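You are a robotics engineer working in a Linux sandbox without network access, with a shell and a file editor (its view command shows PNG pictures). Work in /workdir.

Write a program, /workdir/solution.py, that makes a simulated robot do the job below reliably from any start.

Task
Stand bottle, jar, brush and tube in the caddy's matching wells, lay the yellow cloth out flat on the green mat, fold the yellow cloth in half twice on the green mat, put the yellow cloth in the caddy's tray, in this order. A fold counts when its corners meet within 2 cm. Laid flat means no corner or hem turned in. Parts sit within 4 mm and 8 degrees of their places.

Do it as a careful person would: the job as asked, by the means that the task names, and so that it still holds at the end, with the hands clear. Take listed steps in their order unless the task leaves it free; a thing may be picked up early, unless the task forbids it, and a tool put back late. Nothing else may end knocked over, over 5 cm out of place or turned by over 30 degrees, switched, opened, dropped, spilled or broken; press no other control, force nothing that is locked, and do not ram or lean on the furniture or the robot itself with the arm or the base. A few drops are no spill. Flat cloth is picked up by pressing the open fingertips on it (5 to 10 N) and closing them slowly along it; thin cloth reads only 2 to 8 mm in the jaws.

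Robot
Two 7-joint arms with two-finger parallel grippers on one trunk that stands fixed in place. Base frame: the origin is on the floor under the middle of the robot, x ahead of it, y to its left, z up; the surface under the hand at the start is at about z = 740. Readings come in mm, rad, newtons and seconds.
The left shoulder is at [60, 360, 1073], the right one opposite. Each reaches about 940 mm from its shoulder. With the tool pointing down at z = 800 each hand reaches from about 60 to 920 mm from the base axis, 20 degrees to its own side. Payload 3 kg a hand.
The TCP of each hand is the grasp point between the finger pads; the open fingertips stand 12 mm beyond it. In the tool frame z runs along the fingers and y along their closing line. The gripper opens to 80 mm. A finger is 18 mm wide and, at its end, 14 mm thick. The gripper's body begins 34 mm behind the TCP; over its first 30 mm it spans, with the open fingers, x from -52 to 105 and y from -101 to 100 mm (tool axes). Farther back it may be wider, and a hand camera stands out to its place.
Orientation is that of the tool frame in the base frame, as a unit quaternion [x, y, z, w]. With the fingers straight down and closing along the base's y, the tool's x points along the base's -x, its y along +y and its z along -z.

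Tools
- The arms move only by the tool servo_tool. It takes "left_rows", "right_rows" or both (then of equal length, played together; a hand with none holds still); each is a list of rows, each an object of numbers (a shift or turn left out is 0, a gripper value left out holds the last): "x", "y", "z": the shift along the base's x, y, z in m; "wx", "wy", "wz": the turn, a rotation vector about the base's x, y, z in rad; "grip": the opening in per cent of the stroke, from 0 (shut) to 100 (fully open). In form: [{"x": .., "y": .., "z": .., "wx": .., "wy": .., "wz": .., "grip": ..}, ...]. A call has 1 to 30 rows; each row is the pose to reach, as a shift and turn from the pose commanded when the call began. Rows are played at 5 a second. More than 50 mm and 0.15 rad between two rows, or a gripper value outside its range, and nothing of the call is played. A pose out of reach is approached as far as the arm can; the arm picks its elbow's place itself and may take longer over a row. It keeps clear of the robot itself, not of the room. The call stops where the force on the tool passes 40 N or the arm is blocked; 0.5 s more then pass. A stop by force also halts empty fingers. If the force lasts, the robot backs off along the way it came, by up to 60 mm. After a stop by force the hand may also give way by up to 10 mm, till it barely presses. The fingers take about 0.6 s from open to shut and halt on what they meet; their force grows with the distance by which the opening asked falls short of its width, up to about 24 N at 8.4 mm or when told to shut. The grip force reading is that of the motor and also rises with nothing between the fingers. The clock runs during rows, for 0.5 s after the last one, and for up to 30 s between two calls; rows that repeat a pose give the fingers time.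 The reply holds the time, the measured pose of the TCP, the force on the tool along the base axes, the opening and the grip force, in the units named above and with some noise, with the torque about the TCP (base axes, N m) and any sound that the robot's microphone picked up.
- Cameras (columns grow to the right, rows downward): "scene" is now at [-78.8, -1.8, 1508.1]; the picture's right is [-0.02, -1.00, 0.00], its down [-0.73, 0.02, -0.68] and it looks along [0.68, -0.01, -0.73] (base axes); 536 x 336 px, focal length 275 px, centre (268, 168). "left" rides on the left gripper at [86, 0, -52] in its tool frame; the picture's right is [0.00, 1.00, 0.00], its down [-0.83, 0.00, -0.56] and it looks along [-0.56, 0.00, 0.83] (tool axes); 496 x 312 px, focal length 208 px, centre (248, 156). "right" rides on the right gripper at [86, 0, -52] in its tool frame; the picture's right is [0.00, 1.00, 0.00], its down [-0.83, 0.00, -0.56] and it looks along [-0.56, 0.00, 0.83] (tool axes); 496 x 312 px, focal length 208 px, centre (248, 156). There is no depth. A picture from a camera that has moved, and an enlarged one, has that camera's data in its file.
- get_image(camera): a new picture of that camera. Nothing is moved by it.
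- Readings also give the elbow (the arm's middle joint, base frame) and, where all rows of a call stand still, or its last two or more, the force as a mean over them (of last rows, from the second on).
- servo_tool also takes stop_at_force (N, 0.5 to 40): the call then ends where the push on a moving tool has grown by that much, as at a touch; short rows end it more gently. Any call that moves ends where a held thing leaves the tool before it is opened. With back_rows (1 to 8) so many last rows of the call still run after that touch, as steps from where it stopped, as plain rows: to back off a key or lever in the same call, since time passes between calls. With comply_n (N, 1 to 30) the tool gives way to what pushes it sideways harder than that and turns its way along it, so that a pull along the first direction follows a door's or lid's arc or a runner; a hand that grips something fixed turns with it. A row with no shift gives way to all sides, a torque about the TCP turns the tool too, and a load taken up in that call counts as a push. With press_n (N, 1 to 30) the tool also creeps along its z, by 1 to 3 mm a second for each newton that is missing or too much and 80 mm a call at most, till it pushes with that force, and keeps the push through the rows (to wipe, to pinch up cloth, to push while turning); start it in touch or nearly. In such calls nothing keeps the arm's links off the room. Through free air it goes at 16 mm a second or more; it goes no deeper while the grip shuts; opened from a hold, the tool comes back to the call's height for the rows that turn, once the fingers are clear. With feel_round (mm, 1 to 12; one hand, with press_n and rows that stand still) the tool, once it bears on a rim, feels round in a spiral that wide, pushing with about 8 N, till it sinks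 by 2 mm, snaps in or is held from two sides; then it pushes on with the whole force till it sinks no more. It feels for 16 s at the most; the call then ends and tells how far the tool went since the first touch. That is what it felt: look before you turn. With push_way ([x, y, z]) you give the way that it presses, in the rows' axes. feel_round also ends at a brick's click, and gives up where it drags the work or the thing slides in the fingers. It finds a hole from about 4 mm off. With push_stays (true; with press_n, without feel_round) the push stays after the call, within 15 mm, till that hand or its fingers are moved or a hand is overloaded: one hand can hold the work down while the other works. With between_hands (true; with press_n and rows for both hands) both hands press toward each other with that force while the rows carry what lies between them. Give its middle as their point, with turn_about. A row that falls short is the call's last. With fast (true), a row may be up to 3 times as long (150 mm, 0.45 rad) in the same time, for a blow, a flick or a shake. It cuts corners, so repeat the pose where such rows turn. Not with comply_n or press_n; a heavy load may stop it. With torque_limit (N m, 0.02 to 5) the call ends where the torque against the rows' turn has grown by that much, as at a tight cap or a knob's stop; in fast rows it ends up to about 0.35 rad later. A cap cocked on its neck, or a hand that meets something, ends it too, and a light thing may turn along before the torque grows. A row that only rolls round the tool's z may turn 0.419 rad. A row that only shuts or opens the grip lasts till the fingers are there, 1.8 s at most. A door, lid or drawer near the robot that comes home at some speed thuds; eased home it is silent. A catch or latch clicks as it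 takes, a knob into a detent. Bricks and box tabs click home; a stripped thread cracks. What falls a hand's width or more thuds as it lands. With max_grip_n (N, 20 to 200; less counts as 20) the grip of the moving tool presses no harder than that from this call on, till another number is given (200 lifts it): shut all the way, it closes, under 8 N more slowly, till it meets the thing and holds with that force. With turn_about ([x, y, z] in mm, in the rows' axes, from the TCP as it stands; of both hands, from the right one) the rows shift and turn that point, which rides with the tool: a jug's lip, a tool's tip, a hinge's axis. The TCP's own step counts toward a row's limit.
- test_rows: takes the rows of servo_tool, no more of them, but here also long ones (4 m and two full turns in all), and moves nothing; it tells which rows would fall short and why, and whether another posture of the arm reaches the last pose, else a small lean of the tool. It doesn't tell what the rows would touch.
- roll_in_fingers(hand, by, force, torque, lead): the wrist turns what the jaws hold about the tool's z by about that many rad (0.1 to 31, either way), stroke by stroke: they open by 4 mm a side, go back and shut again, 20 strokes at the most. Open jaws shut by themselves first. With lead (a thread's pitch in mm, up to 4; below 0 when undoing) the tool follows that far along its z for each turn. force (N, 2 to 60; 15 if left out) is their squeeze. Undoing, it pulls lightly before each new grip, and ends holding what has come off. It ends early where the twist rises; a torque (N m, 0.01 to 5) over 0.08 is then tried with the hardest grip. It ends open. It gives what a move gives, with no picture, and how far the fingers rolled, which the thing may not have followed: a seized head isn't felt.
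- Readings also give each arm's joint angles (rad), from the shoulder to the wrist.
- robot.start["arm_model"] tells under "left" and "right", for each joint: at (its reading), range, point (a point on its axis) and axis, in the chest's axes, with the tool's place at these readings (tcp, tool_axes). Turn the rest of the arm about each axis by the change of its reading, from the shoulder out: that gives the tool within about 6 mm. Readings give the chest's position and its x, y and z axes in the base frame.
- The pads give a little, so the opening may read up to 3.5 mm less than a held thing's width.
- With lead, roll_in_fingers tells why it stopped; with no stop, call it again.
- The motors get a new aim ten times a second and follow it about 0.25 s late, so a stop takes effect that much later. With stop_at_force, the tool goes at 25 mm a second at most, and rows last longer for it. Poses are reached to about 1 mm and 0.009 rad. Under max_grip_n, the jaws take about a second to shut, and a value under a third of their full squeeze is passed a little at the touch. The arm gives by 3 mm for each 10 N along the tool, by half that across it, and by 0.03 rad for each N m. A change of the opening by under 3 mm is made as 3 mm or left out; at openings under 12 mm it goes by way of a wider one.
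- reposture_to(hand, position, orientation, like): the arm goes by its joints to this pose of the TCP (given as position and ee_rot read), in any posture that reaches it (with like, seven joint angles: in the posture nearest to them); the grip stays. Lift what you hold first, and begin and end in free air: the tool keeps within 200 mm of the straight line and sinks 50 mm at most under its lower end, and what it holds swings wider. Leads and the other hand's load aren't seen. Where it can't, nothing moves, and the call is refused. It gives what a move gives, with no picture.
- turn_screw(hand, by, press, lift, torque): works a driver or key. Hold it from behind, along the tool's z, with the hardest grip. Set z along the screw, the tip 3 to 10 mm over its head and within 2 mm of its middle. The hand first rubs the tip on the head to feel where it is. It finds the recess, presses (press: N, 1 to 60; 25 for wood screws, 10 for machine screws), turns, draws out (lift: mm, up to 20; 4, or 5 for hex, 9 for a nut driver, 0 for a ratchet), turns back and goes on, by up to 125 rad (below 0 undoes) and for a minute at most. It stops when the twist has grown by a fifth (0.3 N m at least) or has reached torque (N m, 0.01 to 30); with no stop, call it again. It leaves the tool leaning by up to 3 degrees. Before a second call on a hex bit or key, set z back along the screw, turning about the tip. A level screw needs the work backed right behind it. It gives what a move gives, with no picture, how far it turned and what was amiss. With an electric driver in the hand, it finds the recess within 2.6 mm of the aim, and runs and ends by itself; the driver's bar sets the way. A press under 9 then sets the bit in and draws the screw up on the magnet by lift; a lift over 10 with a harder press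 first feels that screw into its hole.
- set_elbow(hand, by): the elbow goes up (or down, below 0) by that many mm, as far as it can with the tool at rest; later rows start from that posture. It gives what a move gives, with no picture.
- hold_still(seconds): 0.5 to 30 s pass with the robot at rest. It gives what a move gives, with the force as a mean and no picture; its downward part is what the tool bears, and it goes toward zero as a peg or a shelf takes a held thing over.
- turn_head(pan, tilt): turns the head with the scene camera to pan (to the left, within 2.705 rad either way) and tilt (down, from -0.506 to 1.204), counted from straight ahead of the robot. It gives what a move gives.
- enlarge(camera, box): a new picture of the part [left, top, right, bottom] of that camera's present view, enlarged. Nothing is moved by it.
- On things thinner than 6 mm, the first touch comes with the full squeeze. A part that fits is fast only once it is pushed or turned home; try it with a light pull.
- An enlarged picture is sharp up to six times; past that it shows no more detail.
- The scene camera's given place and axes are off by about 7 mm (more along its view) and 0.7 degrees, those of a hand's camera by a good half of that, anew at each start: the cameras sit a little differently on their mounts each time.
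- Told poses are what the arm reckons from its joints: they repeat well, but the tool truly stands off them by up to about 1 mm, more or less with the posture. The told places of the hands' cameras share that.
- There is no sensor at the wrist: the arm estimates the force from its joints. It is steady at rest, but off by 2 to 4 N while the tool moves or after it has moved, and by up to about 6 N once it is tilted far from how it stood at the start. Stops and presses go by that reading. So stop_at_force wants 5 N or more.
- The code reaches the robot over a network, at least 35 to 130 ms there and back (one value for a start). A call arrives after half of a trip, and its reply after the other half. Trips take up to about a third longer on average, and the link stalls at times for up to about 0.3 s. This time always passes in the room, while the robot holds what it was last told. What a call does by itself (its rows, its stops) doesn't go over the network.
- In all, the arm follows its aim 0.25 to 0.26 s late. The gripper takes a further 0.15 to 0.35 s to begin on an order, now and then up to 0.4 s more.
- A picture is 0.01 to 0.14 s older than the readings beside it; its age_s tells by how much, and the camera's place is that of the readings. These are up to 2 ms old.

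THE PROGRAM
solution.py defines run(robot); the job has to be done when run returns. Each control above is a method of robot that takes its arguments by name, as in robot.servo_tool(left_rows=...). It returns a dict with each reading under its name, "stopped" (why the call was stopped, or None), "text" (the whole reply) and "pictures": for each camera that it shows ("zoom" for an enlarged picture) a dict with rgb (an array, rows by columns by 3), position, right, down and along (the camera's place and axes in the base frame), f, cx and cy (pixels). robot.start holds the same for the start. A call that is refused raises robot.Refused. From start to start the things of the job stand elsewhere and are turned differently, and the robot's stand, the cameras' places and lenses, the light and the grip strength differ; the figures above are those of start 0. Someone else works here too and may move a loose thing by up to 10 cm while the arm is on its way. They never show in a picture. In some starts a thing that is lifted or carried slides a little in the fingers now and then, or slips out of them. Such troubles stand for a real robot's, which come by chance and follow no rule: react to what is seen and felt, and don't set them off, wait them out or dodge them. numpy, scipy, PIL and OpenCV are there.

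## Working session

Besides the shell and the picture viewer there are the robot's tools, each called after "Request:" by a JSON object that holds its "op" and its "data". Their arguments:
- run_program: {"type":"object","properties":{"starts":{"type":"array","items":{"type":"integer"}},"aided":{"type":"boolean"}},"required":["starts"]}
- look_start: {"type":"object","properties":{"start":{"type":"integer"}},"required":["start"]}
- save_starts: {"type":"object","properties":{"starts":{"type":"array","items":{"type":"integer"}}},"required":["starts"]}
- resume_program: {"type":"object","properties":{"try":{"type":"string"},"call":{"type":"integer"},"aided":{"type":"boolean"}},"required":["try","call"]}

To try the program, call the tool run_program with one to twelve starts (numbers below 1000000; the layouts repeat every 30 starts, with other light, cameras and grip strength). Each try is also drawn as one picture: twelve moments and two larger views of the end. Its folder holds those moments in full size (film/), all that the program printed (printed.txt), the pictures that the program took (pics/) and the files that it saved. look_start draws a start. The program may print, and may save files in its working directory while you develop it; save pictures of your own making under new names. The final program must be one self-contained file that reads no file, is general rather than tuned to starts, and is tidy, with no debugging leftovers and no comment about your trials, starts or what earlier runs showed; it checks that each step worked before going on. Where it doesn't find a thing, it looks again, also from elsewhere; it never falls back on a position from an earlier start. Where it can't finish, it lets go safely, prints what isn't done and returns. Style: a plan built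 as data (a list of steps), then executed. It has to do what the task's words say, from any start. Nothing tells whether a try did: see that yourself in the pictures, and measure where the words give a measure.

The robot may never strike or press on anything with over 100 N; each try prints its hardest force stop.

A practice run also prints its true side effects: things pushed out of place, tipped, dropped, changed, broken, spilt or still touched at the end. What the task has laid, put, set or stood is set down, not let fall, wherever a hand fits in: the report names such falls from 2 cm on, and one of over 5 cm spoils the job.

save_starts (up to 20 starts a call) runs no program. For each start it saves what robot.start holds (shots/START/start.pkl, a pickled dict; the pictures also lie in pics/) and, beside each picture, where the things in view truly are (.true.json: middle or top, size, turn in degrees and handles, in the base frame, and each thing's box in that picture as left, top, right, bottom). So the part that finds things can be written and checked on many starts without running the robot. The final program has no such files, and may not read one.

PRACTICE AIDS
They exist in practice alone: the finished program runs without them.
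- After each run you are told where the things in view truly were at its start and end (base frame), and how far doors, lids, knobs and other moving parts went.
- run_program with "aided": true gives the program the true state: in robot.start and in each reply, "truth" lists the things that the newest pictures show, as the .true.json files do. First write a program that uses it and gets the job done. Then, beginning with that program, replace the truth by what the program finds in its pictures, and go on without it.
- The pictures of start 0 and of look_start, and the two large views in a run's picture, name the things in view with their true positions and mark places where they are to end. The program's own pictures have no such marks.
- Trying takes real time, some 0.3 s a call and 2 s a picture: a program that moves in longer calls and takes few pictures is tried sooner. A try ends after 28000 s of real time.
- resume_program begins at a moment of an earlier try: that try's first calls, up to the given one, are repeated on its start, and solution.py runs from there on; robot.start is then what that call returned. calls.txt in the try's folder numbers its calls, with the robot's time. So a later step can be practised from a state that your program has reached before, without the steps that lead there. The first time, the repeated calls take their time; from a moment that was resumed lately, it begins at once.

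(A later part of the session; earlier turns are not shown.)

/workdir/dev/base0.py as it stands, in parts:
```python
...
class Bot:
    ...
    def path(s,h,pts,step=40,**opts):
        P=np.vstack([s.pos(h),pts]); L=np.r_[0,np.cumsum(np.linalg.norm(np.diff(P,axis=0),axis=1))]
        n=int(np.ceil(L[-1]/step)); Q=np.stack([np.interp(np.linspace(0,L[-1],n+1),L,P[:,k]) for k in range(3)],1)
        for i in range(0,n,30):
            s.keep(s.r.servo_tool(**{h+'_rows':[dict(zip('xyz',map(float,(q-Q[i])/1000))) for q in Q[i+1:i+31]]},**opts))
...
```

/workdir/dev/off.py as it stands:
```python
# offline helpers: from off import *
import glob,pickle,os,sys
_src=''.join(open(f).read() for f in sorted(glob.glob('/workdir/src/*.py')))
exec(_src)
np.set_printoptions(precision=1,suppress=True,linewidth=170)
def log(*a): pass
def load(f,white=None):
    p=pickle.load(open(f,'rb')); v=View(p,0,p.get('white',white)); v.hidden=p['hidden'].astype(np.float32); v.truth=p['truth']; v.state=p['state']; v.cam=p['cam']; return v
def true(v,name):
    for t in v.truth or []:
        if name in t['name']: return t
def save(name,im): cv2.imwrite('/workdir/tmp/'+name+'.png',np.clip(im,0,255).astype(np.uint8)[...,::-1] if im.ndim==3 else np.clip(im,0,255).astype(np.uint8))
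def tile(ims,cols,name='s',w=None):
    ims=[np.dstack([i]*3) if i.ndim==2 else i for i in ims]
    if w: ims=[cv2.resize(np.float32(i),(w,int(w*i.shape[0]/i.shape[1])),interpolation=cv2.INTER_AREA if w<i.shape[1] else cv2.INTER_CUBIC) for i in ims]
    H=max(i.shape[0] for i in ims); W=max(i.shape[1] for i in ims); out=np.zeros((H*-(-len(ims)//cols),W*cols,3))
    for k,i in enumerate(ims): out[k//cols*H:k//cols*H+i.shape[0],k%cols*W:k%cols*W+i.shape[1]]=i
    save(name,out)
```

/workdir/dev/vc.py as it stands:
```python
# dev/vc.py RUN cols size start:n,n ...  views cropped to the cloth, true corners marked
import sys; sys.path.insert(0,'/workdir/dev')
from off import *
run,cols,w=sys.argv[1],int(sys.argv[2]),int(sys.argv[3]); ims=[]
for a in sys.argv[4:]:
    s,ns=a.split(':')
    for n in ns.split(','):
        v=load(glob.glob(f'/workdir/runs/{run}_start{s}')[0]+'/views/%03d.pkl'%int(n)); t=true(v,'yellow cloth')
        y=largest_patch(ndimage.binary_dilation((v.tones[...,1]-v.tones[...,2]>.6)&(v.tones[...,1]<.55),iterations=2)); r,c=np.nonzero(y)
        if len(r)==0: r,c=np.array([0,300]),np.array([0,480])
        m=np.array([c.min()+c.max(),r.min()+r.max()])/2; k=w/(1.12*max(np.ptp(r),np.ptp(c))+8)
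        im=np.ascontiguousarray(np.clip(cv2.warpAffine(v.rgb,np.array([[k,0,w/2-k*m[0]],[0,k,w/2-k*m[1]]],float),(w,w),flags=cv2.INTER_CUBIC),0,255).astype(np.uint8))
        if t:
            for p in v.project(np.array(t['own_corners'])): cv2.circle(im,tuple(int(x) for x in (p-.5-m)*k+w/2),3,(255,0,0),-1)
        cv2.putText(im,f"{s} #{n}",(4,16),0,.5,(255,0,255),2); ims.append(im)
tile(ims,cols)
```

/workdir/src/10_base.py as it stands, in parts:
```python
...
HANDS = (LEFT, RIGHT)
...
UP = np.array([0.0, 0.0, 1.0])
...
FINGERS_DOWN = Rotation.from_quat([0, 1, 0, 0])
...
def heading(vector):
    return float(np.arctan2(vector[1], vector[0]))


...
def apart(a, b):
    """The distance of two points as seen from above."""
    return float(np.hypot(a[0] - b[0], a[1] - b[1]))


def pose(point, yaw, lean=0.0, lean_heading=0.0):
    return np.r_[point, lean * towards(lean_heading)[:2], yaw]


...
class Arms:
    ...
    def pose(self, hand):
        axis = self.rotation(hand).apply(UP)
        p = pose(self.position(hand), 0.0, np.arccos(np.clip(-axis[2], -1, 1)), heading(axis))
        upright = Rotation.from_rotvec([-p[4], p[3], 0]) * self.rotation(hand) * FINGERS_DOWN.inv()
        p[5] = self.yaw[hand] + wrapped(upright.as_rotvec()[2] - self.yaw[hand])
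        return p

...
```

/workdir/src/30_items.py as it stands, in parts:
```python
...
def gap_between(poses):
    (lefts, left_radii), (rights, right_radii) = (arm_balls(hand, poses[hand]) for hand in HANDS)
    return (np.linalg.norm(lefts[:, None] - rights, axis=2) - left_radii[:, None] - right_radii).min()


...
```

Request:
{"op": "run_program", "data": {"starts": [0,1,2,3,4,5,7,8,9,13,17,24], "aided": true}}

```text
start 0: the program ran to its end; ended at 410 s after 256 calls; force stops 0; side effects: none; picture: runs/032_start0/film.png
truly, at the start (base frame, mm): alcohol bottle middle [477.0, 152.0, 788.0], turned -45.0 degrees; flux jar middle [481.0, 7.0, 765.0], turned -45.0 degrees; dusting brush middle [407.0, 74.0, 783.0], turned -45.0 degrees; swab tube middle [548.0, 81.0, 778.0], turned -45.0 degrees; yellow cloth middle [819.0, -204.0, 758.0], its own corners [[892.0, -138.0, 741.0], [866.0, -225.0, 741.0], [788.0, -258.0, 744.0], [729.0, -131.0, 741.0]], 21% lying open; caddy's tray top [481.0, 78.0, 744.0], turned -45.0 degrees; cleaning caddy middle [506.0, 103.0, 751.0], turned -45.0 degrees
truly, at the end (base frame, mm): alcohol bottle middle [477.0, 152.0, 788.0], turned -45.0 degrees; flux jar middle [481.0, 7.0, 765.0], turned -45.0 degrees; dusting brush middle [407.0, 74.0, 783.0], turned -45.0 degrees; swab tube middle [548.0, 81.0, 778.0], turned -45.0 degrees; yellow cloth middle [731.0, -123.0, 742.0], its own corners [[935.0, -147.0, 745.0], [749.0, 80.0, 743.0], [531.0, -101.0, 747.0], [709.0, -323.0, 741.0]], 96% lying open; green mat top [827.0, -191.0, 740.0], turned -45.0 degrees; caddy's tray top [481.0, 78.0, 744.0], turned -45.0 degrees; cleaning caddy middle [506.0, 103.0, 751.0], turned -45.0 degrees
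Not done: fold the cloth in half; fold the cloth in half again; put the cloth in the tray

start 1: the program ran to its end; ended at 394 s after 241 calls; force stops 0; side effects: none; picture: runs/032_start1/film.png
truly, at the start (base frame, mm): alcohol bottle middle [477.0, 223.0, 788.0], turned -45.0 degrees; flux jar middle [481.0, 78.0, 765.0], turned -45.0 degrees; dusting brush middle [407.0, 145.0, 783.0], turned -45.0 degrees; swab tube middle [548.0, 152.0, 778.0], turned -45.0 degrees; yellow cloth middle [819.0, -133.0, 758.0], its own corners [[892.0, -68.0, 741.0], [866.0, -154.0, 741.0], [788.0, -187.0, 744.0], [729.0, -60.0, 741.0]], 21% lying open; green mat top [827.0, -120.0, 740.0], turned -45.0 degrees; caddy's tray top [481.0, 148.0, 744.0], turned -45.0 degrees; cleaning caddy middle [506.0, 173.0, 751.0], turned -45.0 degrees
truly, at the end (base frame, mm): alcohol bottle middle [477.0, 223.0, 788.0], turned -45.0 degrees; flux jar middle [481.0, 78.0, 765.0], turned -45.0 degrees; dusting brush middle [407.0, 145.0, 783.0], turned -45.0 degrees; swab tube middle [548.0, 152.0, 778.0], turned -45.0 degrees; yellow cloth middle [739.0, -49.0, 742.0], its own corners [[945.0, -44.0, 747.0], [741.0, -246.0, 741.0], [531.0, -53.0, 748.0], [735.0, 157.0, 743.0]], 99% lying open; green mat top [827.0, -120.0, 740.0], turned -45.0 degrees; caddy's tray top [481.0, 148.0, 744.0], turned -45.0 degrees; cleaning caddy middle [506.0, 173.0, 751.0], turned -45.0 degrees
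Not done: lay the cloth out flat on the mat; fold the cloth in half; fold the cloth in half again; put the cloth in the tray

start 2: the program ran to its end; ended at 390 s after 229 calls; force stops 0; side effects: none; picture: runs/032_start2/film.png
truly, at the start (base frame, mm): alcohol bottle middle [477.0, 152.0, 788.0], turned -45.0 degrees; flux jar middle [481.0, 7.0, 765.0], turned -45.0 degrees; dusting brush middle [407.0, 74.0, 783.0], turned -45.0 degrees; swab tube middle [548.0, 81.0, 778.0], turned -45.0 degrees; yellow cloth middle [819.0, -204.0, 758.0], its own corners [[892.0, -138.0, 741.0], [866.0, -225.0, 741.0], [788.0, -258.0, 744.0], [729.0, -131.0, 741.0]], 21% lying open; green mat top [827.0, -191.0, 740.0], turned -45.0 degrees; caddy's tray top [481.0, 78.0, 744.0], turned -45.0 degrees; cleaning caddy middle [506.0, 103.0, 751.0], turned -45.0 degrees
truly, at the end (base frame, mm): alcohol bottle middle [477.0, 152.0, 788.0], turned -45.0 degrees; flux jar middle [481.0, 7.0, 765.0], turned -45.0 degrees; dusting brush middle [407.0, 74.0, 783.0], turned -45.0 degrees; swab tube middle [548.0, 81.0, 778.0], turned -45.0 degrees; yellow cloth middle [725.0, -97.0, 743.0], its own corners [[711.0, 111.0, 747.0], [894.0, -93.0, 741.0], [742.0, -304.0, 748.0], [524.0, -108.0, 741.0]], 93% lying open; green mat top [827.0, -191.0, 740.0], turned -45.0 degrees; caddy's tray top [481.0, 78.0, 744.0], turned -45.0 degrees; cleaning caddy middle [506.0, 103.0, 751.0], turned -45.0 degrees
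Not done: lay the cloth out flat on the mat; fold the cloth in half; fold the cloth in half again; put the cloth in the tray

start 3: the program ran to its end; ended at 383 s after 234 calls; force stops 0; side effects: none; picture: runs/032_start3/film.png
truly, at the start (base frame, mm): alcohol bottle middle [442.0, 187.0, 788.0], turned -45.0 degrees; flux jar middle [445.0, 42.0, 765.0], turned -45.0 degrees; dusting brush middle [371.0, 110.0, 783.0], turned -45.0 degrees; swab tube middle [513.0, 117.0, 778.0], turned -45.0 degrees; yellow cloth middle [784.0, -168.0, 758.0], its own corners [[857.0, -103.0, 741.0], [831.0, -190.0, 741.0], [752.0, -223.0, 744.0], [694.0, -95.0, 741.0]], 21% lying open; green mat top [792.0, -156.0, 740.0], turned -45.0 degrees; caddy's tray top [445.0, 113.0, 744.0], turned -45.0 degrees; cleaning caddy middle [470.0, 138.0, 751.0], turned -45.0 degrees
truly, at the end (base frame, mm): alcohol bottle middle [442.0, 187.0, 788.0], turned -45.0 degrees; flux jar middle [445.0, 42.0, 765.0], turned -45.0 degrees; dusting brush middle [371.0, 110.0, 783.0], turned -45.0 degrees; swab tube middle [513.0, 117.0, 778.0], turned -45.0 degrees; yellow cloth middle [696.0, -84.0, 742.0], its own corners [[494.0, -77.0, 750.0], [693.0, -288.0, 750.0], [900.0, -89.0, 745.0], [701.0, 122.0, 741.0]], 98% lying open; green mat top [792.0, -156.0, 740.0], turned -45.0 degrees; caddy's tray top [445.0, 113.0, 744.0], turned -45.0 degrees; cleaning caddy middle [470.0, 138.0, 751.0], turned -45.0 degrees
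Not done: fold the cloth in half; fold the cloth in half again; put the cloth in the tray

start 4: the program ran to its end; ended at 391 s after 246 calls; force stops 0; side effects: none; picture: runs/032_start4/film.png
truly, at the start (base frame, mm): alcohol bottle middle [477.0, 152.0, 788.0], turned -45.0 degrees; flux jar middle [481.0, 7.0, 765.0], turned -45.0 degrees; dusting brush middle [407.0, 74.0, 783.0], turned -45.0 degrees; swab tube middle [548.0, 81.0, 778.0], turned -45.0 degrees; yellow cloth middle [819.0, -204.0, 758.0], its own corners [[892.0, -138.0, 741.0], [866.0, -225.0, 741.0], [788.0, -258.0, 744.0], [729.0, -131.0, 741.0]], 21% lying open; green mat top [827.0, -191.0, 740.0], turned -45.0 degrees; caddy's tray top [481.0, 78.0, 744.0], turned -45.0 degrees; cleaning caddy middle [506.0, 103.0, 751.0], turned -45.0 degrees
truly, at the end (base frame, mm): alcohol bottle middle [477.0, 152.0, 788.0], turned -45.0 degrees; flux jar middle [481.0, 7.0, 765.0], turned -45.0 degrees; dusting brush middle [407.0, 74.0, 783.0], turned -45.0 degrees; swab tube middle [548.0, 81.0, 778.0], turned -45.0 degrees; yellow cloth middle [721.0, -112.0, 744.0], its own corners [[690.0, 76.0, 744.0], [518.0, -117.0, 744.0], [734.0, -311.0, 741.0], [891.0, -99.0, 741.0]], 90% lying open; green mat top [827.0, -191.0, 740.0], turned -45.0 degrees; caddy's tray top [481.0, 78.0, 744.0], turned -45.0 degrees; cleaning caddy middle [506.0, 103.0, 751.0], turned -45.0 degrees
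Not done: lay the cloth out flat on the mat; fold the cloth in half; fold the cloth in half again; put the cloth in the tray

start 5: the program ran to its end; ended at 402 s after 243 calls; force stops 0; side effects: none; picture: runs/032_start5/film.png
truly, at the start (base frame, mm): alcohol bottle middle [477.0, 152.0, 788.0], turned -45.0 degrees; flux jar middle [481.0, 7.0, 765.0], turned -45.0 degrees; dusting brush middle [407.0, 74.0, 783.0], turned -45.0 degrees; swab tube middle [548.0, 81.0, 778.0], turned -45.0 degrees; yellow cloth middle [819.0, -204.0, 758.0], its own corners [[892.0, -138.0, 741.0], [866.0, -225.0, 741.0], [788.0, -258.0, 744.0], [729.0, -131.0, 741.0]], 21% lying open; green mat top [827.0, -191.0, 740.0], turned -45.0 degrees; caddy's tray top [481.0, 78.0, 744.0], turned -45.0 degrees; cleaning caddy middle [506.0, 103.0, 751.0], turned -45.0 degrees
truly, at the end (base frame, mm): alcohol bottle middle [477.0, 152.0, 788.0], turned -45.0 degrees; flux jar middle [481.0, 7.0, 765.0], turned -45.0 degrees; dusting brush middle [407.0, 74.0, 783.0], turned -45.0 degrees; swab tube middle [548.0, 81.0, 778.0], turned -45.0 degrees; yellow cloth middle [712.0, -106.0, 743.0], its own corners [[733.0, -311.0, 745.0], [515.0, -118.0, 741.0], [699.0, 96.0, 748.0], [884.0, -98.0, 747.0]], 91% lying open; green mat top [827.0, -191.0, 740.0], turned -45.0 degrees; caddy's tray top [481.0, 78.0, 744.0], turned -45.0 degrees; cleaning caddy middle [506.0, 103.0, 751.0], turned -45.0 degrees
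Not done: lay the cloth out flat on the mat; fold the cloth in half; fold the cloth in half again; put the cloth in the tray

start 7: the program ran to its end; ended at 345 s after 210 calls; force stops 0; side effects: none; picture: runs/032_start7/film.png
truly, at the start (base frame, mm): alcohol bottle middle [477.0, 223.0, 788.0], turned -45.0 degrees; flux jar middle [481.0, 78.0, 765.0], turned -45.0 degrees; dusting brush middle [407.0, 145.0, 783.0], turned -45.0 degrees; swab tube middle [548.0, 152.0, 778.0], turned -45.0 degrees; yellow cloth middle [819.0, -133.0, 758.0], its own corners [[892.0, -68.0, 741.0], [866.0, -154.0, 741.0], [788.0, -187.0, 744.0], [729.0, -60.0, 741.0]], 21% lying open; green mat top [827.0, -120.0, 740.0], turned -45.0 degrees; caddy's tray top [481.0, 148.0, 744.0], turned -45.0 degrees; cleaning caddy middle [506.0, 173.0, 751.0], turned -45.0 degrees
truly, at the end (base frame, mm): alcohol bottle middle [477.0, 223.0, 788.0], turned -45.0 degrees; flux jar middle [481.0, 78.0, 765.0], turned -45.0 degrees; dusting brush middle [407.0, 145.0, 783.0], turned -45.0 degrees; swab tube middle [548.0, 152.0, 778.0], turned -45.0 degrees; yellow cloth middle [697.0, -24.0, 748.0], its own corners [[751.0, 132.0, 745.0], [536.0, -69.0, 742.0], [673.0, -91.0, 778.0], [717.0, 110.0, 745.0]], 48% lying open; green mat top [827.0, -120.0, 740.0], turned -45.0 degrees; caddy's tray top [481.0, 148.0, 744.0], turned -45.0 degrees; cleaning caddy middle [506.0, 173.0, 751.0], turned -45.0 degrees
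Not done: lay the cloth out flat on the mat; fold the cloth in half; fold the cloth in half again; put the cloth in the tray

start 8: the program ran to its end; ended at 363 s after 213 calls; force stops 0; side effects: none; picture: runs/032_start8/film.png
truly, at the start (base frame, mm): alcohol bottle middle [442.0, 258.0, 788.0], turned -45.0 degrees; flux jar middle [445.0, 113.0, 765.0], turned -45.0 degrees; dusting brush middle [371.0, 180.0, 783.0], turned -45.0 degrees; swab tube middle [513.0, 187.0, 778.0], turned -45.0 degrees; yellow cloth middle [784.0, -98.0, 758.0], its own corners [[857.0, -32.0, 741.0], [831.0, -119.0, 741.0], [752.0, -152.0, 744.0], [694.0, -24.0, 741.0]], 21% lying open; green mat top [792.0, -85.0, 740.0], turned -45.0 degrees; caddy's tray top [445.0, 184.0, 744.0], turned -45.0 degrees; cleaning caddy middle [470.0, 209.0, 751.0], turned -45.0 degrees
truly, at the end (base frame, mm): alcohol bottle middle [442.0, 258.0, 788.0], turned -45.0 degrees; flux jar middle [445.0, 113.0, 765.0], turned -45.0 degrees; dusting brush middle [371.0, 180.0, 783.0], turned -45.0 degrees; swab tube middle [513.0, 187.0, 778.0], turned -45.0 degrees; yellow cloth middle [678.0, -4.0, 750.0], its own corners [[507.0, -17.0, 745.0], [735.0, -178.0, 749.0], [736.0, 62.0, 741.0], [750.0, 123.0, 751.0]], 60% lying open; green mat top [792.0, -85.0, 740.0], turned -45.0 degrees; caddy's tray top [445.0, 184.0, 744.0], turned -45.0 degrees; cleaning caddy middle [470.0, 209.0, 751.0], turned -45.0 degrees
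Not done: lay the cloth out flat on the mat; fold the cloth in half; fold the cloth in half again; put the cloth in the tray

start 9: the program ran to its end; ended at 341 s after 212 calls; force stops 0; side effects: none; picture: runs/032_start9/film.png
truly, at the start (base frame, mm): alcohol bottle middle [477.0, 152.0, 788.0], turned -45.0 degrees; flux jar middle [481.0, 7.0, 765.0], turned -45.0 degrees; dusting brush middle [407.0, 74.0, 783.0], turned -45.0 degrees; swab tube middle [548.0, 81.0, 778.0], turned -45.0 degrees; yellow cloth middle [819.0, -204.0, 758.0], its own corners [[892.0, -138.0, 741.0], [866.0, -225.0, 741.0], [788.0, -258.0, 744.0], [729.0, -131.0, 741.0]], 21% lying open; green mat top [827.0, -191.0, 740.0], turned -45.0 degrees; caddy's tray top [481.0, 78.0, 744.0], turned -45.0 degrees; cleaning caddy middle [506.0, 103.0, 751.0], turned -45.0 degrees
truly, at the end (base frame, mm): alcohol bottle middle [477.0, 152.0, 788.0], turned -45.0 degrees; flux jar middle [481.0, 7.0, 765.0], turned -45.0 degrees; dusting brush middle [407.0, 74.0, 783.0], turned -45.0 degrees; swab tube middle [548.0, 81.0, 778.0], turned -45.0 degrees; yellow cloth middle [646.0, -157.0, 743.0], its own corners [[494.0, -95.0, 741.0], [497.0, -105.0, 745.0], [705.0, -307.0, 743.0], [703.0, -305.0, 741.0]], 50% lying open; green mat top [827.0, -191.0, 740.0], turned -45.0 degrees; caddy's tray top [481.0, 78.0, 744.0], turned -45.0 degrees; cleaning caddy middle [506.0, 103.0, 751.0], turned -45.0 degrees
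Not done: fold the cloth in half again; put the cloth in the tray

start 13: the program ran to its end; ended at 353 s after 203 calls; force stops 0; side effects: none; picture: runs/032_start13/film.png
truly, at the start (base frame, mm): alcohol bottle middle [442.0, 187.0, 788.0], turned -45.0 degrees; flux jar middle [445.0, 42.0, 765.0], turned -45.0 degrees; dusting brush middle [371.0, 110.0, 783.0], turned -45.0 degrees; swab tube middle [513.0, 117.0, 778.0], turned -45.0 degrees; yellow cloth middle [784.0, -168.0, 758.0], its own corners [[857.0, -103.0, 741.0], [831.0, -190.0, 741.0], [752.0, -223.0, 744.0], [694.0, -95.0, 741.0]], 21% lying open; green mat top [792.0, -156.0, 740.0], turned -45.0 degrees; caddy's tray top [445.0, 113.0, 744.0], turned -45.0 degrees; cleaning caddy middle [470.0, 138.0, 751.0], turned -45.0 degrees
truly, at the end (base frame, mm): alcohol bottle middle [442.0, 187.0, 788.0], turned -45.0 degrees; flux jar middle [445.0, 42.0, 765.0], turned -45.0 degrees; dusting brush middle [371.0, 110.0, 783.0], turned -45.0 degrees; swab tube middle [513.0, 117.0, 778.0], turned -45.0 degrees; yellow cloth middle [607.0, -118.0, 743.0], its own corners [[455.0, -69.0, 749.0], [661.0, -267.0, 748.0], [665.0, -265.0, 748.0], [458.0, -64.0, 741.0]], 49% lying open; green mat top [792.0, -156.0, 740.0], turned -45.0 degrees; caddy's tray top [445.0, 113.0, 744.0], turned -45.0 degrees; cleaning caddy middle [470.0, 138.0, 751.0], turned -45.0 degrees
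Not done: fold the cloth in half again; put the cloth in the tray

start 17: the program ran to its end; ended at 411 s after 270 calls; force stops 0; side effects: none; picture: runs/032_start17/film.png
truly, at the start (base frame, mm): alcohol bottle middle [407.0, 223.0, 788.0], turned -45.0 degrees; flux jar middle [410.0, 78.0, 765.0], turned -45.0 degrees; dusting brush middle [336.0, 145.0, 783.0], turned -45.0 degrees; swab tube middle [477.0, 152.0, 778.0], turned -45.0 degrees; yellow cloth middle [749.0, -133.0, 758.0], its own corners [[822.0, -68.0, 741.0], [795.0, -154.0, 741.0], [717.0, -187.0, 744.0], [659.0, -60.0, 741.0]], 21% lying open; green mat top [757.0, -120.0, 740.0], turned -45.0 degrees; caddy's tray top [410.0, 148.0, 744.0], turned -45.0 degrees; cleaning caddy middle [435.0, 173.0, 751.0], turned -45.0 degrees
truly, at the end (base frame, mm): alcohol bottle middle [407.0, 223.0, 788.0], turned -45.0 degrees; flux jar middle [410.0, 78.0, 765.0], turned -45.0 degrees; dusting brush middle [336.0, 145.0, 783.0], turned -45.0 degrees; swab tube middle [477.0, 152.0, 778.0], turned -45.0 degrees; yellow cloth middle [627.0, -32.0, 751.0], its own corners [[466.0, -55.0, 745.0], [676.0, 110.0, 741.0], [697.0, 31.0, 741.0], [653.0, -221.0, 741.0]], 58% lying open; green mat top [757.0, -120.0, 740.0], turned -45.0 degrees; caddy's tray top [410.0, 148.0, 744.0], turned -45.0 degrees; cleaning caddy middle [435.0, 173.0, 751.0], turned -45.0 degrees
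Not done: lay the cloth out flat on the mat; fold the cloth in half; fold the cloth in half again; put the cloth in the tray

start 24: the program ran to its end; ended at 349 s after 217 calls; force stops 0; side effects: none; picture: runs/032_start24/film.png
truly, at the start (base frame, mm): alcohol bottle middle [407.0, 223.0, 788.0], turned -45.0 degrees; flux jar middle [410.0, 78.0, 765.0], turned -45.0 degrees; dusting brush middle [336.0, 145.0, 783.0], turned -45.0 degrees; swab tube middle [477.0, 152.0, 778.0], turned -45.0 degrees; yellow cloth middle [749.0, -133.0, 758.0], its own corners [[822.0, -68.0, 741.0], [795.0, -154.0, 741.0], [717.0, -187.0, 744.0], [659.0, -60.0, 741.0]], 21% lying open; green mat top [757.0, -120.0, 740.0], turned -45.0 degrees; caddy's tray top [410.0, 148.0, 744.0], turned -45.0 degrees; cleaning caddy middle [435.0, 173.0, 751.0], turned -45.0 degrees
truly, at the end (base frame, mm): alcohol bottle middle [407.0, 223.0, 788.0], turned -45.0 degrees; flux jar middle [410.0, 78.0, 765.0], turned -45.0 degrees; dusting brush middle [336.0, 145.0, 783.0], turned -45.0 degrees; swab tube middle [477.0, 152.0, 778.0], turned -45.0 degrees; yellow cloth middle [623.0, -54.0, 744.0], its own corners [[520.0, -4.0, 741.0], [669.0, -242.0, 744.0], [810.0, -1.0, 749.0], [564.0, 88.0, 742.0]], 73% lying open; green mat top [757.0, -120.0, 740.0], turned -45.0 degrees; caddy's tray top [410.0, 148.0, 744.0], turned -45.0 degrees; cleaning caddy middle [435.0, 173.0, 751.0], turned -45.0 degrees
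Not done: lay the cloth out flat on the mat; fold the cloth in half; fold the cloth in half again; put the cloth in the tray
```

```bash
cd /workdir; python dev/sum.py 032
```

```text
== start0
   o0.21#11 SPREAD R2.4 L2.4 s310 Rx R2.4 s193 o0.54#26 | 140 
   NEAR L2.4 R2.4 s229 pre#30[[-159,41,-240],[130,15,-258]] A#31[[-158,30,-245],[134,21,-257]] B#32[[-155,12,-247],[133,19,-256]] C#33[[-155,16,-248],[133,22,-258]] o0.93#37 st21 g[1,6,5,13] t[15,6,8,22] a808 | 212 
   NEAR L2.2 R2.4 s235 pre#41[[-160,10,-243],[132,24,-259]] A#42[[-107,-38,-247],[130,25,-259]] B#43[[-104,-40,-246],[130,21,-259]] C#44[[-104,-39,-247],[128,22,-262]] o0.86#48 st13 g[2,5,4,10] t[10,2,7,70] a751 | 284 
   TURN L2.2 R2.4 s236 o0.67#55 | 324 
   NEAR L2.4 Rx R2.2 s233 pre#61[[-130,11,-261],[152,9,-247]] A#62[[-125,11,-264],[158,6,-245]] B#63[[-128,12,-262],[155,10,-247]] C#64[[-125,15,-263],[158,13,-244]] o0.96#68 st5 g[2,0,3,1] t[1,3,10,7] a851 | DONE 407 flat
== start1
   o0.21#11 SPREAD R9.8 R3.2 R2.0 Lx L2.0 s261 R2.4 s198 o0.75#28 | 169 
   NEAR L2.4 R2.0 s241 pre#32[[-142,45,-251],[126,-11,-275]] B#33[[-142,3,-255],[128,-9,-277]] C#34[[-136,-1,-255],[131,-8,-275]] A#35[[-137,12,-256],[132,-6,-275]] o0.93#39 st27 g[2,6,7,12] t[27,6,11,15] a820 | 242 
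   SIDE L1.8 R2.4 s230 pre#43[[-125,-9,-282],[150,-5,-259]] B#44[[-127,-15,-279],[145,-3,-261]] C#45[[-121,-19,-283],[150,2,-257]] A#46[[-122,-19,-280],[146,0,-258]] o0.92#50 st25 g[17,4,9,7] t[16,6,8,32] a805 | 314 
   SIDE L2.4 R2.0 s248 pre#54[[-152,30,-252],[127,-9,-279]] B#55[[-148,24,-254],[129,-4,-278]] C#56[[-149,27,-253],[132,0,-277]] A#57[[-148,22,-254],[132,3,-277]] o0.99#61 st7 g[2,10,2,4] t[2,13,5,4] a865 | 391 
== start2
   o0.21#11 SPREAD R2.0 L2.3 s293 Rx R2.3 s237 o0.45#26 | 147 
   SPREAD R2.0 L2.3 s322 | 208 a tip of the cloth lies out of reach [lay_out,find_an_edge,take_tip]
   o0.38#35 | 221 
   SPREAD R2.0 L3.2 s310 R1.7 s212 o0.72#48 | 315 
   NEAR L2.3 R2.0 s230 pre#52[[-165,52,-243],[101,0,-248]] C#53[[-155,71,-243],[102,2,-248]] A#54[[-159,57,-244],[104,7,-248]] B#55[[-159,52,-244],[106,4,-248]] o0.93#59 st10 g[1,2,11,2] t[10,2,31,8] a833 | 387 
== start3
   o0.21#11 SPREAD R8.2 R1.8 L2.6 s309 R1.9 s242 o0.64#25 | 152 
   NEAR L2.2 R2.6 s223 pre#29[[-138,-13,-257],[125,16,-248]] A#30[[-134,-17,-259],[135,26,-247]] B#31[[-133,-20,-258],[132,18,-248]] C#32[[-128,-25,-258],[133,15,-248]] o0.84#36 st11 g[15,0,6,13] t[18,9,3,70] a732 | 225 
   NEAR L1.9 R2.4 s230 pre#40[[-123,-9,-279],[143,10,-252]] A#41[[-124,-13,-281],[137,-25,-255]] B#42[[-123,-19,-280],[145,-25,-254]] C#43[[-125,-18,-279],[144,-17,-256]] o0.88#47 st39 g[7,5,14,16] t[6,21,20,12] a771 | 293 
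   SIDE L2.4 Rx R1.9 s230 pre#53[[-139,-11,-254],[131,-18,-280]] A#54[[-133,-3,-257],[134,-18,-280]] B#55[[-136,-11,-259],[135,-20,-279]] C#56[[-138,-9,-257],[132,-2,-279]] o0.98#60 st7 g[2,9,1,7] t[3,11,4,4] a856 | DONE 380 flat
== start4
   o0.21#11 SPREAD R2.1 L2.5 s310 R2.1 s213 o0.59#24 | 129 
   NEAR L2.5 R2.5 s213 pre#28[[-145,41,-240],[58,-10,-243]] B#29[[-150,42,-238],[63,-7,-248]] C#30[[-135,23,-250],[60,-3,-242]] A#31[[-132,16,-247],[58,-7,-242]] o0.84#35 st16 g[2,12,18,9] t[4,10,78,8] a741 | 198 
   SIDE L2.3 R2.5 s234 pre#39[[-89,1,-255],[160,13,-250]] B#40[[-85,-6,-257],[161,10,-247]] C#41[[-85,-12,-255],[160,13,-248]] A#42[[-90,0,-258],[160,17,-247]] o0.95#46 st20 g[2,1,14,27] t[4,0,11,60] a845 | 271 
   TURN L2.3 R2.5 s245 o0.77#53 | 309 
   NEAR Lx R2.1 L2.7 s228 pre#59[[-157,21,-256],[115,2,-251]] B#60[[-155,32,-255],[118,6,-255]] C#61[[-148,37,-258],[123,9,-251]] A#62[[-151,37,-255],[118,8,-254]] o0.9#66 st21 g[2,7,26,8] t[1,6,44,28] a797 | 388 
== start5
   o0.21#11 SPREAD R2.2 L3.1 s274 R2.0 s263 o0.51#24 | 131 
   SPREAD R1.9 L2.8 s285 R2.3 s279 o0.67#37 | 223 
   NEAR L2.6 R3.1 s215 pre#41[[-97,14,-230],[127,12,-243]] C#42[[-99,5,-232],[130,10,-243]] A#43[[-97,16,-233],[132,30,-243]] B#44[[-98,12,-234],[132,31,-244]] o0.86#48 st25 g[1,10,8,12] t[2,36,9,7] a756 | 298 
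   SIDE Lx R2.5 Lx L2.8 s224 pre#56[[-146,-13,-263],[120,3,-252]] C#57[[-143,-13,-264],[117,-4,-250]] A#58[[-144,-13,-263],[116,-4,-249]] B#59[[-142,-12,-264],[116,-10,-248]] o0.91#63 st24 g[9,3,30,1] t[10,24,30,3] a800 | 400 
== start7
   o0.21#11 SPREAD R2.0 L2.2 s299 R2.0 s216 o0.6#24 | 134 
   NEAR L2.4 R2.2 s228 pre#28[[-167,42,-228],[119,12,-246]] B#29[[-160,45,-231],[123,16,-245]] C#30[[-159,52,-230],[123,25,-245]] A#31[[-155,56,-231],[124,28,-245]] o0.95#35 st6 g[2,1,3,3] t[5,4,4,5] a825 | DONE 205 flat
   L2.9 R2.2 o0.49#43 m[6,12] [299,152,290,140] st6 g[7,2,1,0] | 244 
   o0.49#45 m[6,12] [299,152,290,141] st6 g[7,2,1,0] | 246 
   SPREAD R2.1 L2.2 s288 R2.0 s242 o0.48#58 | 342 
== start8
   o0.21#11 SPREAD R1.9 L2.2 s314 R2.0 s218 o0.67#24 | 140 
   NEAR L1.9 R2.2 s238 pre#28[[-157,32,-244],[124,23,-260]] C#29[[-158,29,-244],[123,27,-261]] A#30[[-156,36,-245],[124,34,-259]] B#31[[-154,32,-246],[125,40,-259]] o0.94#35 st10 g[7,7,1,1] t[12,6,5,4] a822 | DONE 217 flat
   L2.4 R2.4 o0.5#43 m[12,40] [316,146,289,162] st23 g[22,5,2,1] | 256 
   o0.5#45 m[12,40] [316,147,288,161] st22 g[22,6,2,1] | 258 
   SPREAD R1.9 L2.0 s349 R2.4 s211 o0.6#58 | 360 
== start9
   o0.21#11 SPREAD R1.9 L3.1 s297 R1.9 s224 o0.6#24 | 133 
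   NEAR Lx R2.3 L2.3 s228 pre#30[[-148,-6,-243],[110,-20,-251]] A#31[[-157,11,-242],[110,-17,-252]] B#32[[-146,-13,-243],[110,-12,-256]] C#33[[-148,-10,-248],[106,-29,-255]] o0.86#37 st38 g[6,5,7,18] t[18,6,5,33] a747 | 216 
   NEAR Lx R2.3 L2.1 s229 pre#43[[-138,9,-276],[138,-19,-253]] A#44[[-137,14,-277],[128,-12,-254]] B#45[[-135,13,-277],[119,-29,-253]] C#46[[-137,14,-276],[122,-11,-256]] o0.96#50 st11 g[3,2,3,7] t[3,4,2,5] a831 | DONE 299 flat
   L2.3 R2.3 o0.5#58 m[3,11] [300,147,290,148] st6 g[8,6,2,5] | DONE 337 FOLD1
== start13
   o0.21#11 SPREAD R1.9 L2.4 s313 R1.9 s218 o0.62#24 | 144 
   NEAR Lx R3.1 L1.9 s213 pre#30[[-111,43,-258],[78,-18,-194]] B#31[[-111,34,-261],[84,-41,-187]] C#32[[-111,35,-262],[73,-46,-184]] A#33[[-109,35,-262],[111,-42,-187]] o0.75#37 | 229 
   SIDE L2.4 R1.9 s239 pre#41[[-136,19,-253],[122,-11,-278]] B#42[[-132,19,-256],[129,-10,-276]] C#43[[-135,13,-254],[128,-10,-277]] A#44[[-129,30,-256],[129,-8,-277]] o0.96#48 st8 g[1,7,9,6] t[4,6,5,9] a845 | DONE 307 flat
   L2.4 R2.4 o0.49#56 m[4,10] [293,151,294,146] st5 g[3,8,2,1] | DONE 349 FOLD1
== start17
   o0.21#11 SPREAD R2.4 L3.1 s295 Rx R10.8 s222 o0.71#26 | 145 
   NEAR Lx R2.4 L2.4 s228 pre#32[[-152,41,-252],[133,17,-258]] C#33[[-152,54,-249],[131,32,-257]] A#34[[-151,41,-251],[134,24,-257]] B#35[[-149,34,-252],[135,21,-260]] o0.97#39 st7 g[6,5,3,6] t[8,7,6,5] a844 | DONE 223 flat
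   L2.4 R2.4 o0.52#47 m[5,14] [300,145,295,151] st6 g[9,5,1,3] | DONE 262 FOLD1
   R10.8 o0.26#54 | 298 
   o0.26#56 | 301 
   o0.26#58 | 305 
   SPREAD Rx R2.1 L2.1 s306 R2.4 s239 o0.58#72 | 408 
== start24
   o0.21#11 SPREAD R2.5 L2.5 s323 R2.2 s236 o0.69#24 | 133 
   NEAR L2.5 R2.3 s230 pre#28[[-153,-17,-245],[96,6,-257]] A#29[[-136,-28,-247],[101,1,-261]] B#30[[-133,-35,-245],[101,-13,-260]] C#31[[-132,-35,-247],[100,-6,-261]] o0.83#35 st25 g[1,0,26,19] t[19,5,30,54] a725 | 204 
   NEAR L2.2 R2.3 s237 pre#39[[-119,-35,-246],[108,-3,-268]] A#40[[-114,-31,-248],[105,6,-270]] B#41[[-98,-38,-247],[107,-8,-269]] C#42[[-99,-39,-247],[104,-16,-267]] o0.78#46 | 273 
   SIDE L2.3 R2.5 s274 pre#50[[-111,-18,-172],[75,30,-242]] A#51[[-125,-21,-173],[75,25,-248]] B#52[[-134,-11,-175],[78,28,-249]] C#53[[-141,-11,-173],[77,24,-250]] o0.73#57 | 347 
```

```bash
cd /workdir; grep -A16 "DONE 262" runs/032_start17/log.txt | cut -c1-230; grep -B6 "SETBACK 24[34]" runs/032_start7/log.txt | cut -c1-230;  grep -B12 "SETBACK 25[56]" runs/032_start8/log.txt | cut -c1-230; python dev/vc.py 032 4 380 17:47,48,49,50,51,52,53,54 8:35,38,41,43
```

```text
 pinch right 221.5 [-6.5, -20.0] 50.0 lean 0.0 z 13.4 w 2.2 43.0 OK
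  TRUE lifted #39 [[-295, -22, 49], [-279, -42, 47], [8, -30, 29], [-1, -15, 29]] 0.11 176.0
  TRUE preedge #40 [[-312, -227, 49], [-293, -250, 50], [-11, -236, 29], [-19, -223, 29]] 0.11 176.0
  TRUE drawn #41 [[-313, -155, 1], [-304, -151, 9], [-14, -177, 1], [-17, -172, 1]] 0.46 23.0
  TRUE survey #43 [[-316, -143, 1], [-307, -140, 9], [-17, -174, 1], [-21, -169, 1]] 0.49 27.0
 shape [[-317.0, -152.0], [-19.0, -176.0], [-10.0, -25.0], [-300.0, -12.0]] sides [299.0, 152.0, 290.0, 140.0] stray 6 gaps [7.0, 2.0, 1.0, 0.0] trueoff [9.0, 3.0, 145.0, 128.0] meet [6.0, 12.0, 288.0, 292.0, 296.0, 300.0] area 43
SETBACK 244.3 fold the cloth in half : the cloth does not lie wholly on the mat ['check_half', 'expect']
 sharp [72.9, 70.8, 75.0, 70.8]
DONE 216.8 lay the cloth out flat on the mat
  TRUE aim #36 [[-283, 134, 9], [-274, -134, 11], [12, -150, 3], [9, 139, 3]] 0.94 16.0
  TRUE aim #37 [[-283, 134, 9], [-274, -134, 11], [12, -150, 3], [9, 139, 3]] 0.94 16.0
  TRUE pinched #38 [[-289, 109, 7], [-272, -137, 9], [15, -131, 3], [5, 128, 3]] 0.86 21.0
 pinch left 233.5 [-260.8, -1.6] 50.0 lean 0.0 z 13.8 w 2.4 44.0 OK
 pinch right 233.5 [-3.3, -4.2] 50.0 lean 0.0 z 14.0 w 2.4 44.2 OK
  TRUE lifted #39 [[-287, 17, 51], [-275, -29, 41], [12, -14, 31], [3, 1, 28]] 0.1 176.0
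  TRUE preedge #40 [[-310, -209, 50], [-294, -259, 41], [-9, -235, 33], [-19, -221, 30]] 0.11 177.0
  TRUE drawn #41 [[-311, -150, 1], [-295, -186, 7], [-4, -172, 1], [-16, -172, 1]] 0.49 28.0
  TRUE survey #43 [[-314, -147, 1], [-296, -182, 7], [-6, -171, 1], [-19, -170, 1]] 0.5 28.0
 shape [[-320.0, -187.0], [-4.0, -174.0], [-9.0, -28.0], [-298.0, -27.0]] sides [316.0, 146.0, 289.0, 162.0] stray 23 gaps [22.0, 5.0, 2.0, 1.0] trueoff [24.0, 4.0, 143.0, 121.0] meet [12.0, 40.0, 278.0, 290.0, 296.0, 308.0] area 
SETBACK 256.1 fold the cloth in half : a hem of the cloth is out of line ['check_half', 'expect']
```

View /workdir/tmp/s.png

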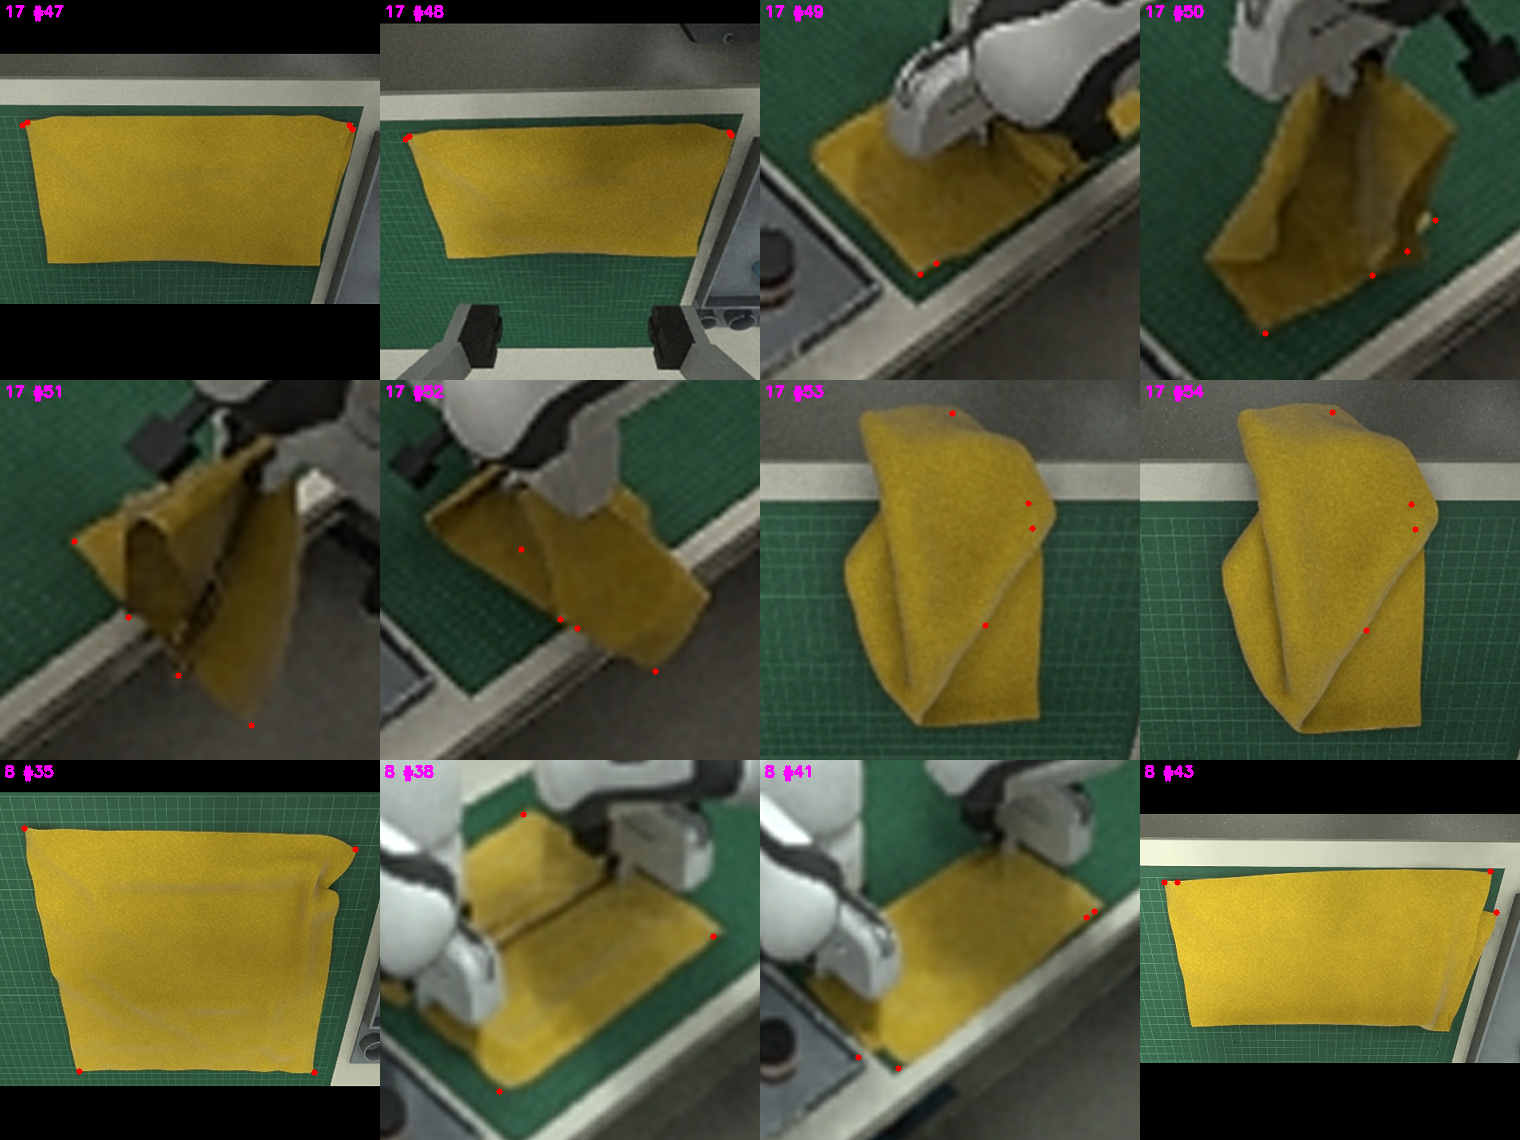

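```bash
cd /workdir; for s in 0 5 7 9 17; do echo == $s; grep -A14 "DONE.*in half$" runs/031_start$s/log.txt | grep -E "pinch|lifted|STOP" | cut -c1-150 | head -8; done; python - <<'E'
import sys; sys.path.insert(0,'/workdir/dev')
from off import *
def ph(s,h):
    R=Rotation.from_quat(s[h+'_ee_rot']); ax=R.apply(UP); p=pose(s[h+'_position'],0,np.arccos(-ax[2]),heading(ax)); p[5]=(Rotation.from_rotvec([-p[4],p[3],0])*R*FINGERS_DOWN.inv()).as_rotvec()[2]; return p
import re
for s in (0,5,7,9,17):
    L=open(f'runs/031_start{s}/log.txt').read(); i=re.search(r'DONE.*in half\n',L).end(); n=int(re.search(r'lifted #(\d+)',L[i:]).group(1))
    for k in (n-1,n):
        st=load(f'runs/031_start{s}/views/%03d.pkl'%k).state; P={h:ph(st,h) for h in HANDS}
        print(s,k,'span',round(apart(*P.values())),'gap',round(gap_between(P)),[round(np.hypot(*p[3:5]),2) for p in P.values()])
E
```

```text
== 0
STOP 633.7 stopped in row 1 (left hand): the arm was blocked (arm near the other arm); the commanded 
  TRUE pinched #105 [[-32, -167, 1], [-33, -170, 2], [-270, -159, 19], [-277, -159, 4]] 0.42 29.0
 pinch left 634.7 [-152.1, -46.5] 60.0 lean 0.1 z 15.4 w 4.0 21.0 OK
 pinch right 634.7 [-155.2, -150.4] 60.0 lean 0.32 z 16.8 w 11.2 18.2 OK
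  TRUE lifted #106 [[-151, -151, 27], [-144, -149, 32], [-192, -166, 51], [-183, -157, 43]] 0.08 185.0
STOP 642.6 stopped in row 7 (right hand): the held thing left the tool; the commanded pose is now the
== 5
  TRUE pinched #127 [[-37, -173, 4], [-271, -173, 3], [-279, -168, 1], [-42, -172, 1]] 0.41 36.0
 pinch left 789.4 [-156.1, -49.7] 70.0 lean 0.1 z 14.8 w 4.1 25.0 OK
 pinch right 789.4 [-156.5, -154.7] 70.0 lean 0.32 z 16.8 w 4.4 22.0 OK
  TRUE lifted #128 [[-139, -177, 48], [-162, -173, 44], [-158, -168, 33], [-156, -163, 47]] 0.06 190.0
STOP 797.2 stopped in row 8 (right hand): the held thing left the tool; the commanded pose is now the
== 7
  TRUE pinched #73 [[-285, -171, 10], [-27, -172, 7], [-24, -168, 3], [-289, -167, 1]] 0.46 25.0
 pinch left 460.7 [-156.6, -49.9] 50.0 lean 0.1 z 15.2 w 3.6 42.7 OK
 pinch right 460.7 [-157.1, -155.3] 50.0 lean 0.32 z 16.7 w 2.2 43.2 OK
  TRUE lifted #74 [[-185, -167, 35], [-139, -161, 33], [-160, -129, 6], [-170, -127, 3]] 0.08 179.0
STOP 468.6 stopped in row 6 (right hand): the force on the tool passed its limit at 48 N (the reading
== 9
STOP 391.5 stopped in row 2 (left hand): the arm was blocked (arm near the other arm); the commanded 
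  TRUE pinched #64 [[-281, -160, 4], [-272, -165, 7], [-32, -159, 2], [-34, -160, 1]] 0.42 23.0
 pinch left 392.5 [-157.2, -46.4] 60.0 lean 0.1 z 15.1 w 6.1 18.1 OK
 pinch right 392.5 [-158.4, -151.4] 60.0 lean 0.32 z 16.8 w 7.8 25.9 OK
  TRUE lifted #65 [[-163, -146, 26], [-165, -163, 51], [-146, -144, 34], [-157, -144, 26]] 0.08 180.0
STOP 399.9 stopped in row 7 (right hand): the held thing left the tool; the commanded pose is now the
== 17
  TRUE pinched #84 [[-270, -165, 8], [-50, -177, 8], [-47, -175, 2], [-273, -164, 1]] 0.39 37.0
 pinch left 518.9 [-155.8, -49.0] 70.0 lean 0.1 z 15.1 w 4.2 24.5 OK
 pinch right 518.9 [-157.5, -154.1] 70.0 lean 0.32 z 16.5 w 4.2 23.7 OK
  TRUE lifted #85 [[-181, -167, 52], [-137, -174, 54], [-149, -172, 48], [-150, -164, 42]] 0.07 192.0
STOP 527.5 stopped in row 8 (right hand): the held thing left the tool; the commanded pose is now the
0 105 span 100 gap 7 [np.float64(0.1), np.float64(0.32)]
0 106 span 100 gap 7 [np.float64(0.11), np.float64(0.32)]
5 127 span 100 gap 7 [np.float64(0.11), np.float64(0.31)]
5 128 span 100 gap 8 [np.float64(0.1), np.float64(0.32)]
7 73 span 101 gap 8 [np.float64(0.1), np.float64(0.33)]
7 74 span 101 gap 8 [np.float64(0.1), np.float64(0.32)]
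9 64 span 96 gap 4 [np.float64(0.1), np.float64(0.33)]
9 65 span 98 gap 5 [np.float64(0.1), np.float64(0.32)]
17 84 span 99 gap 6 [np.float64(0.1), np.float64(0.33)]
17 85 span 101 gap 8 [np.float64(0.1), np.float64(0.32)]
```

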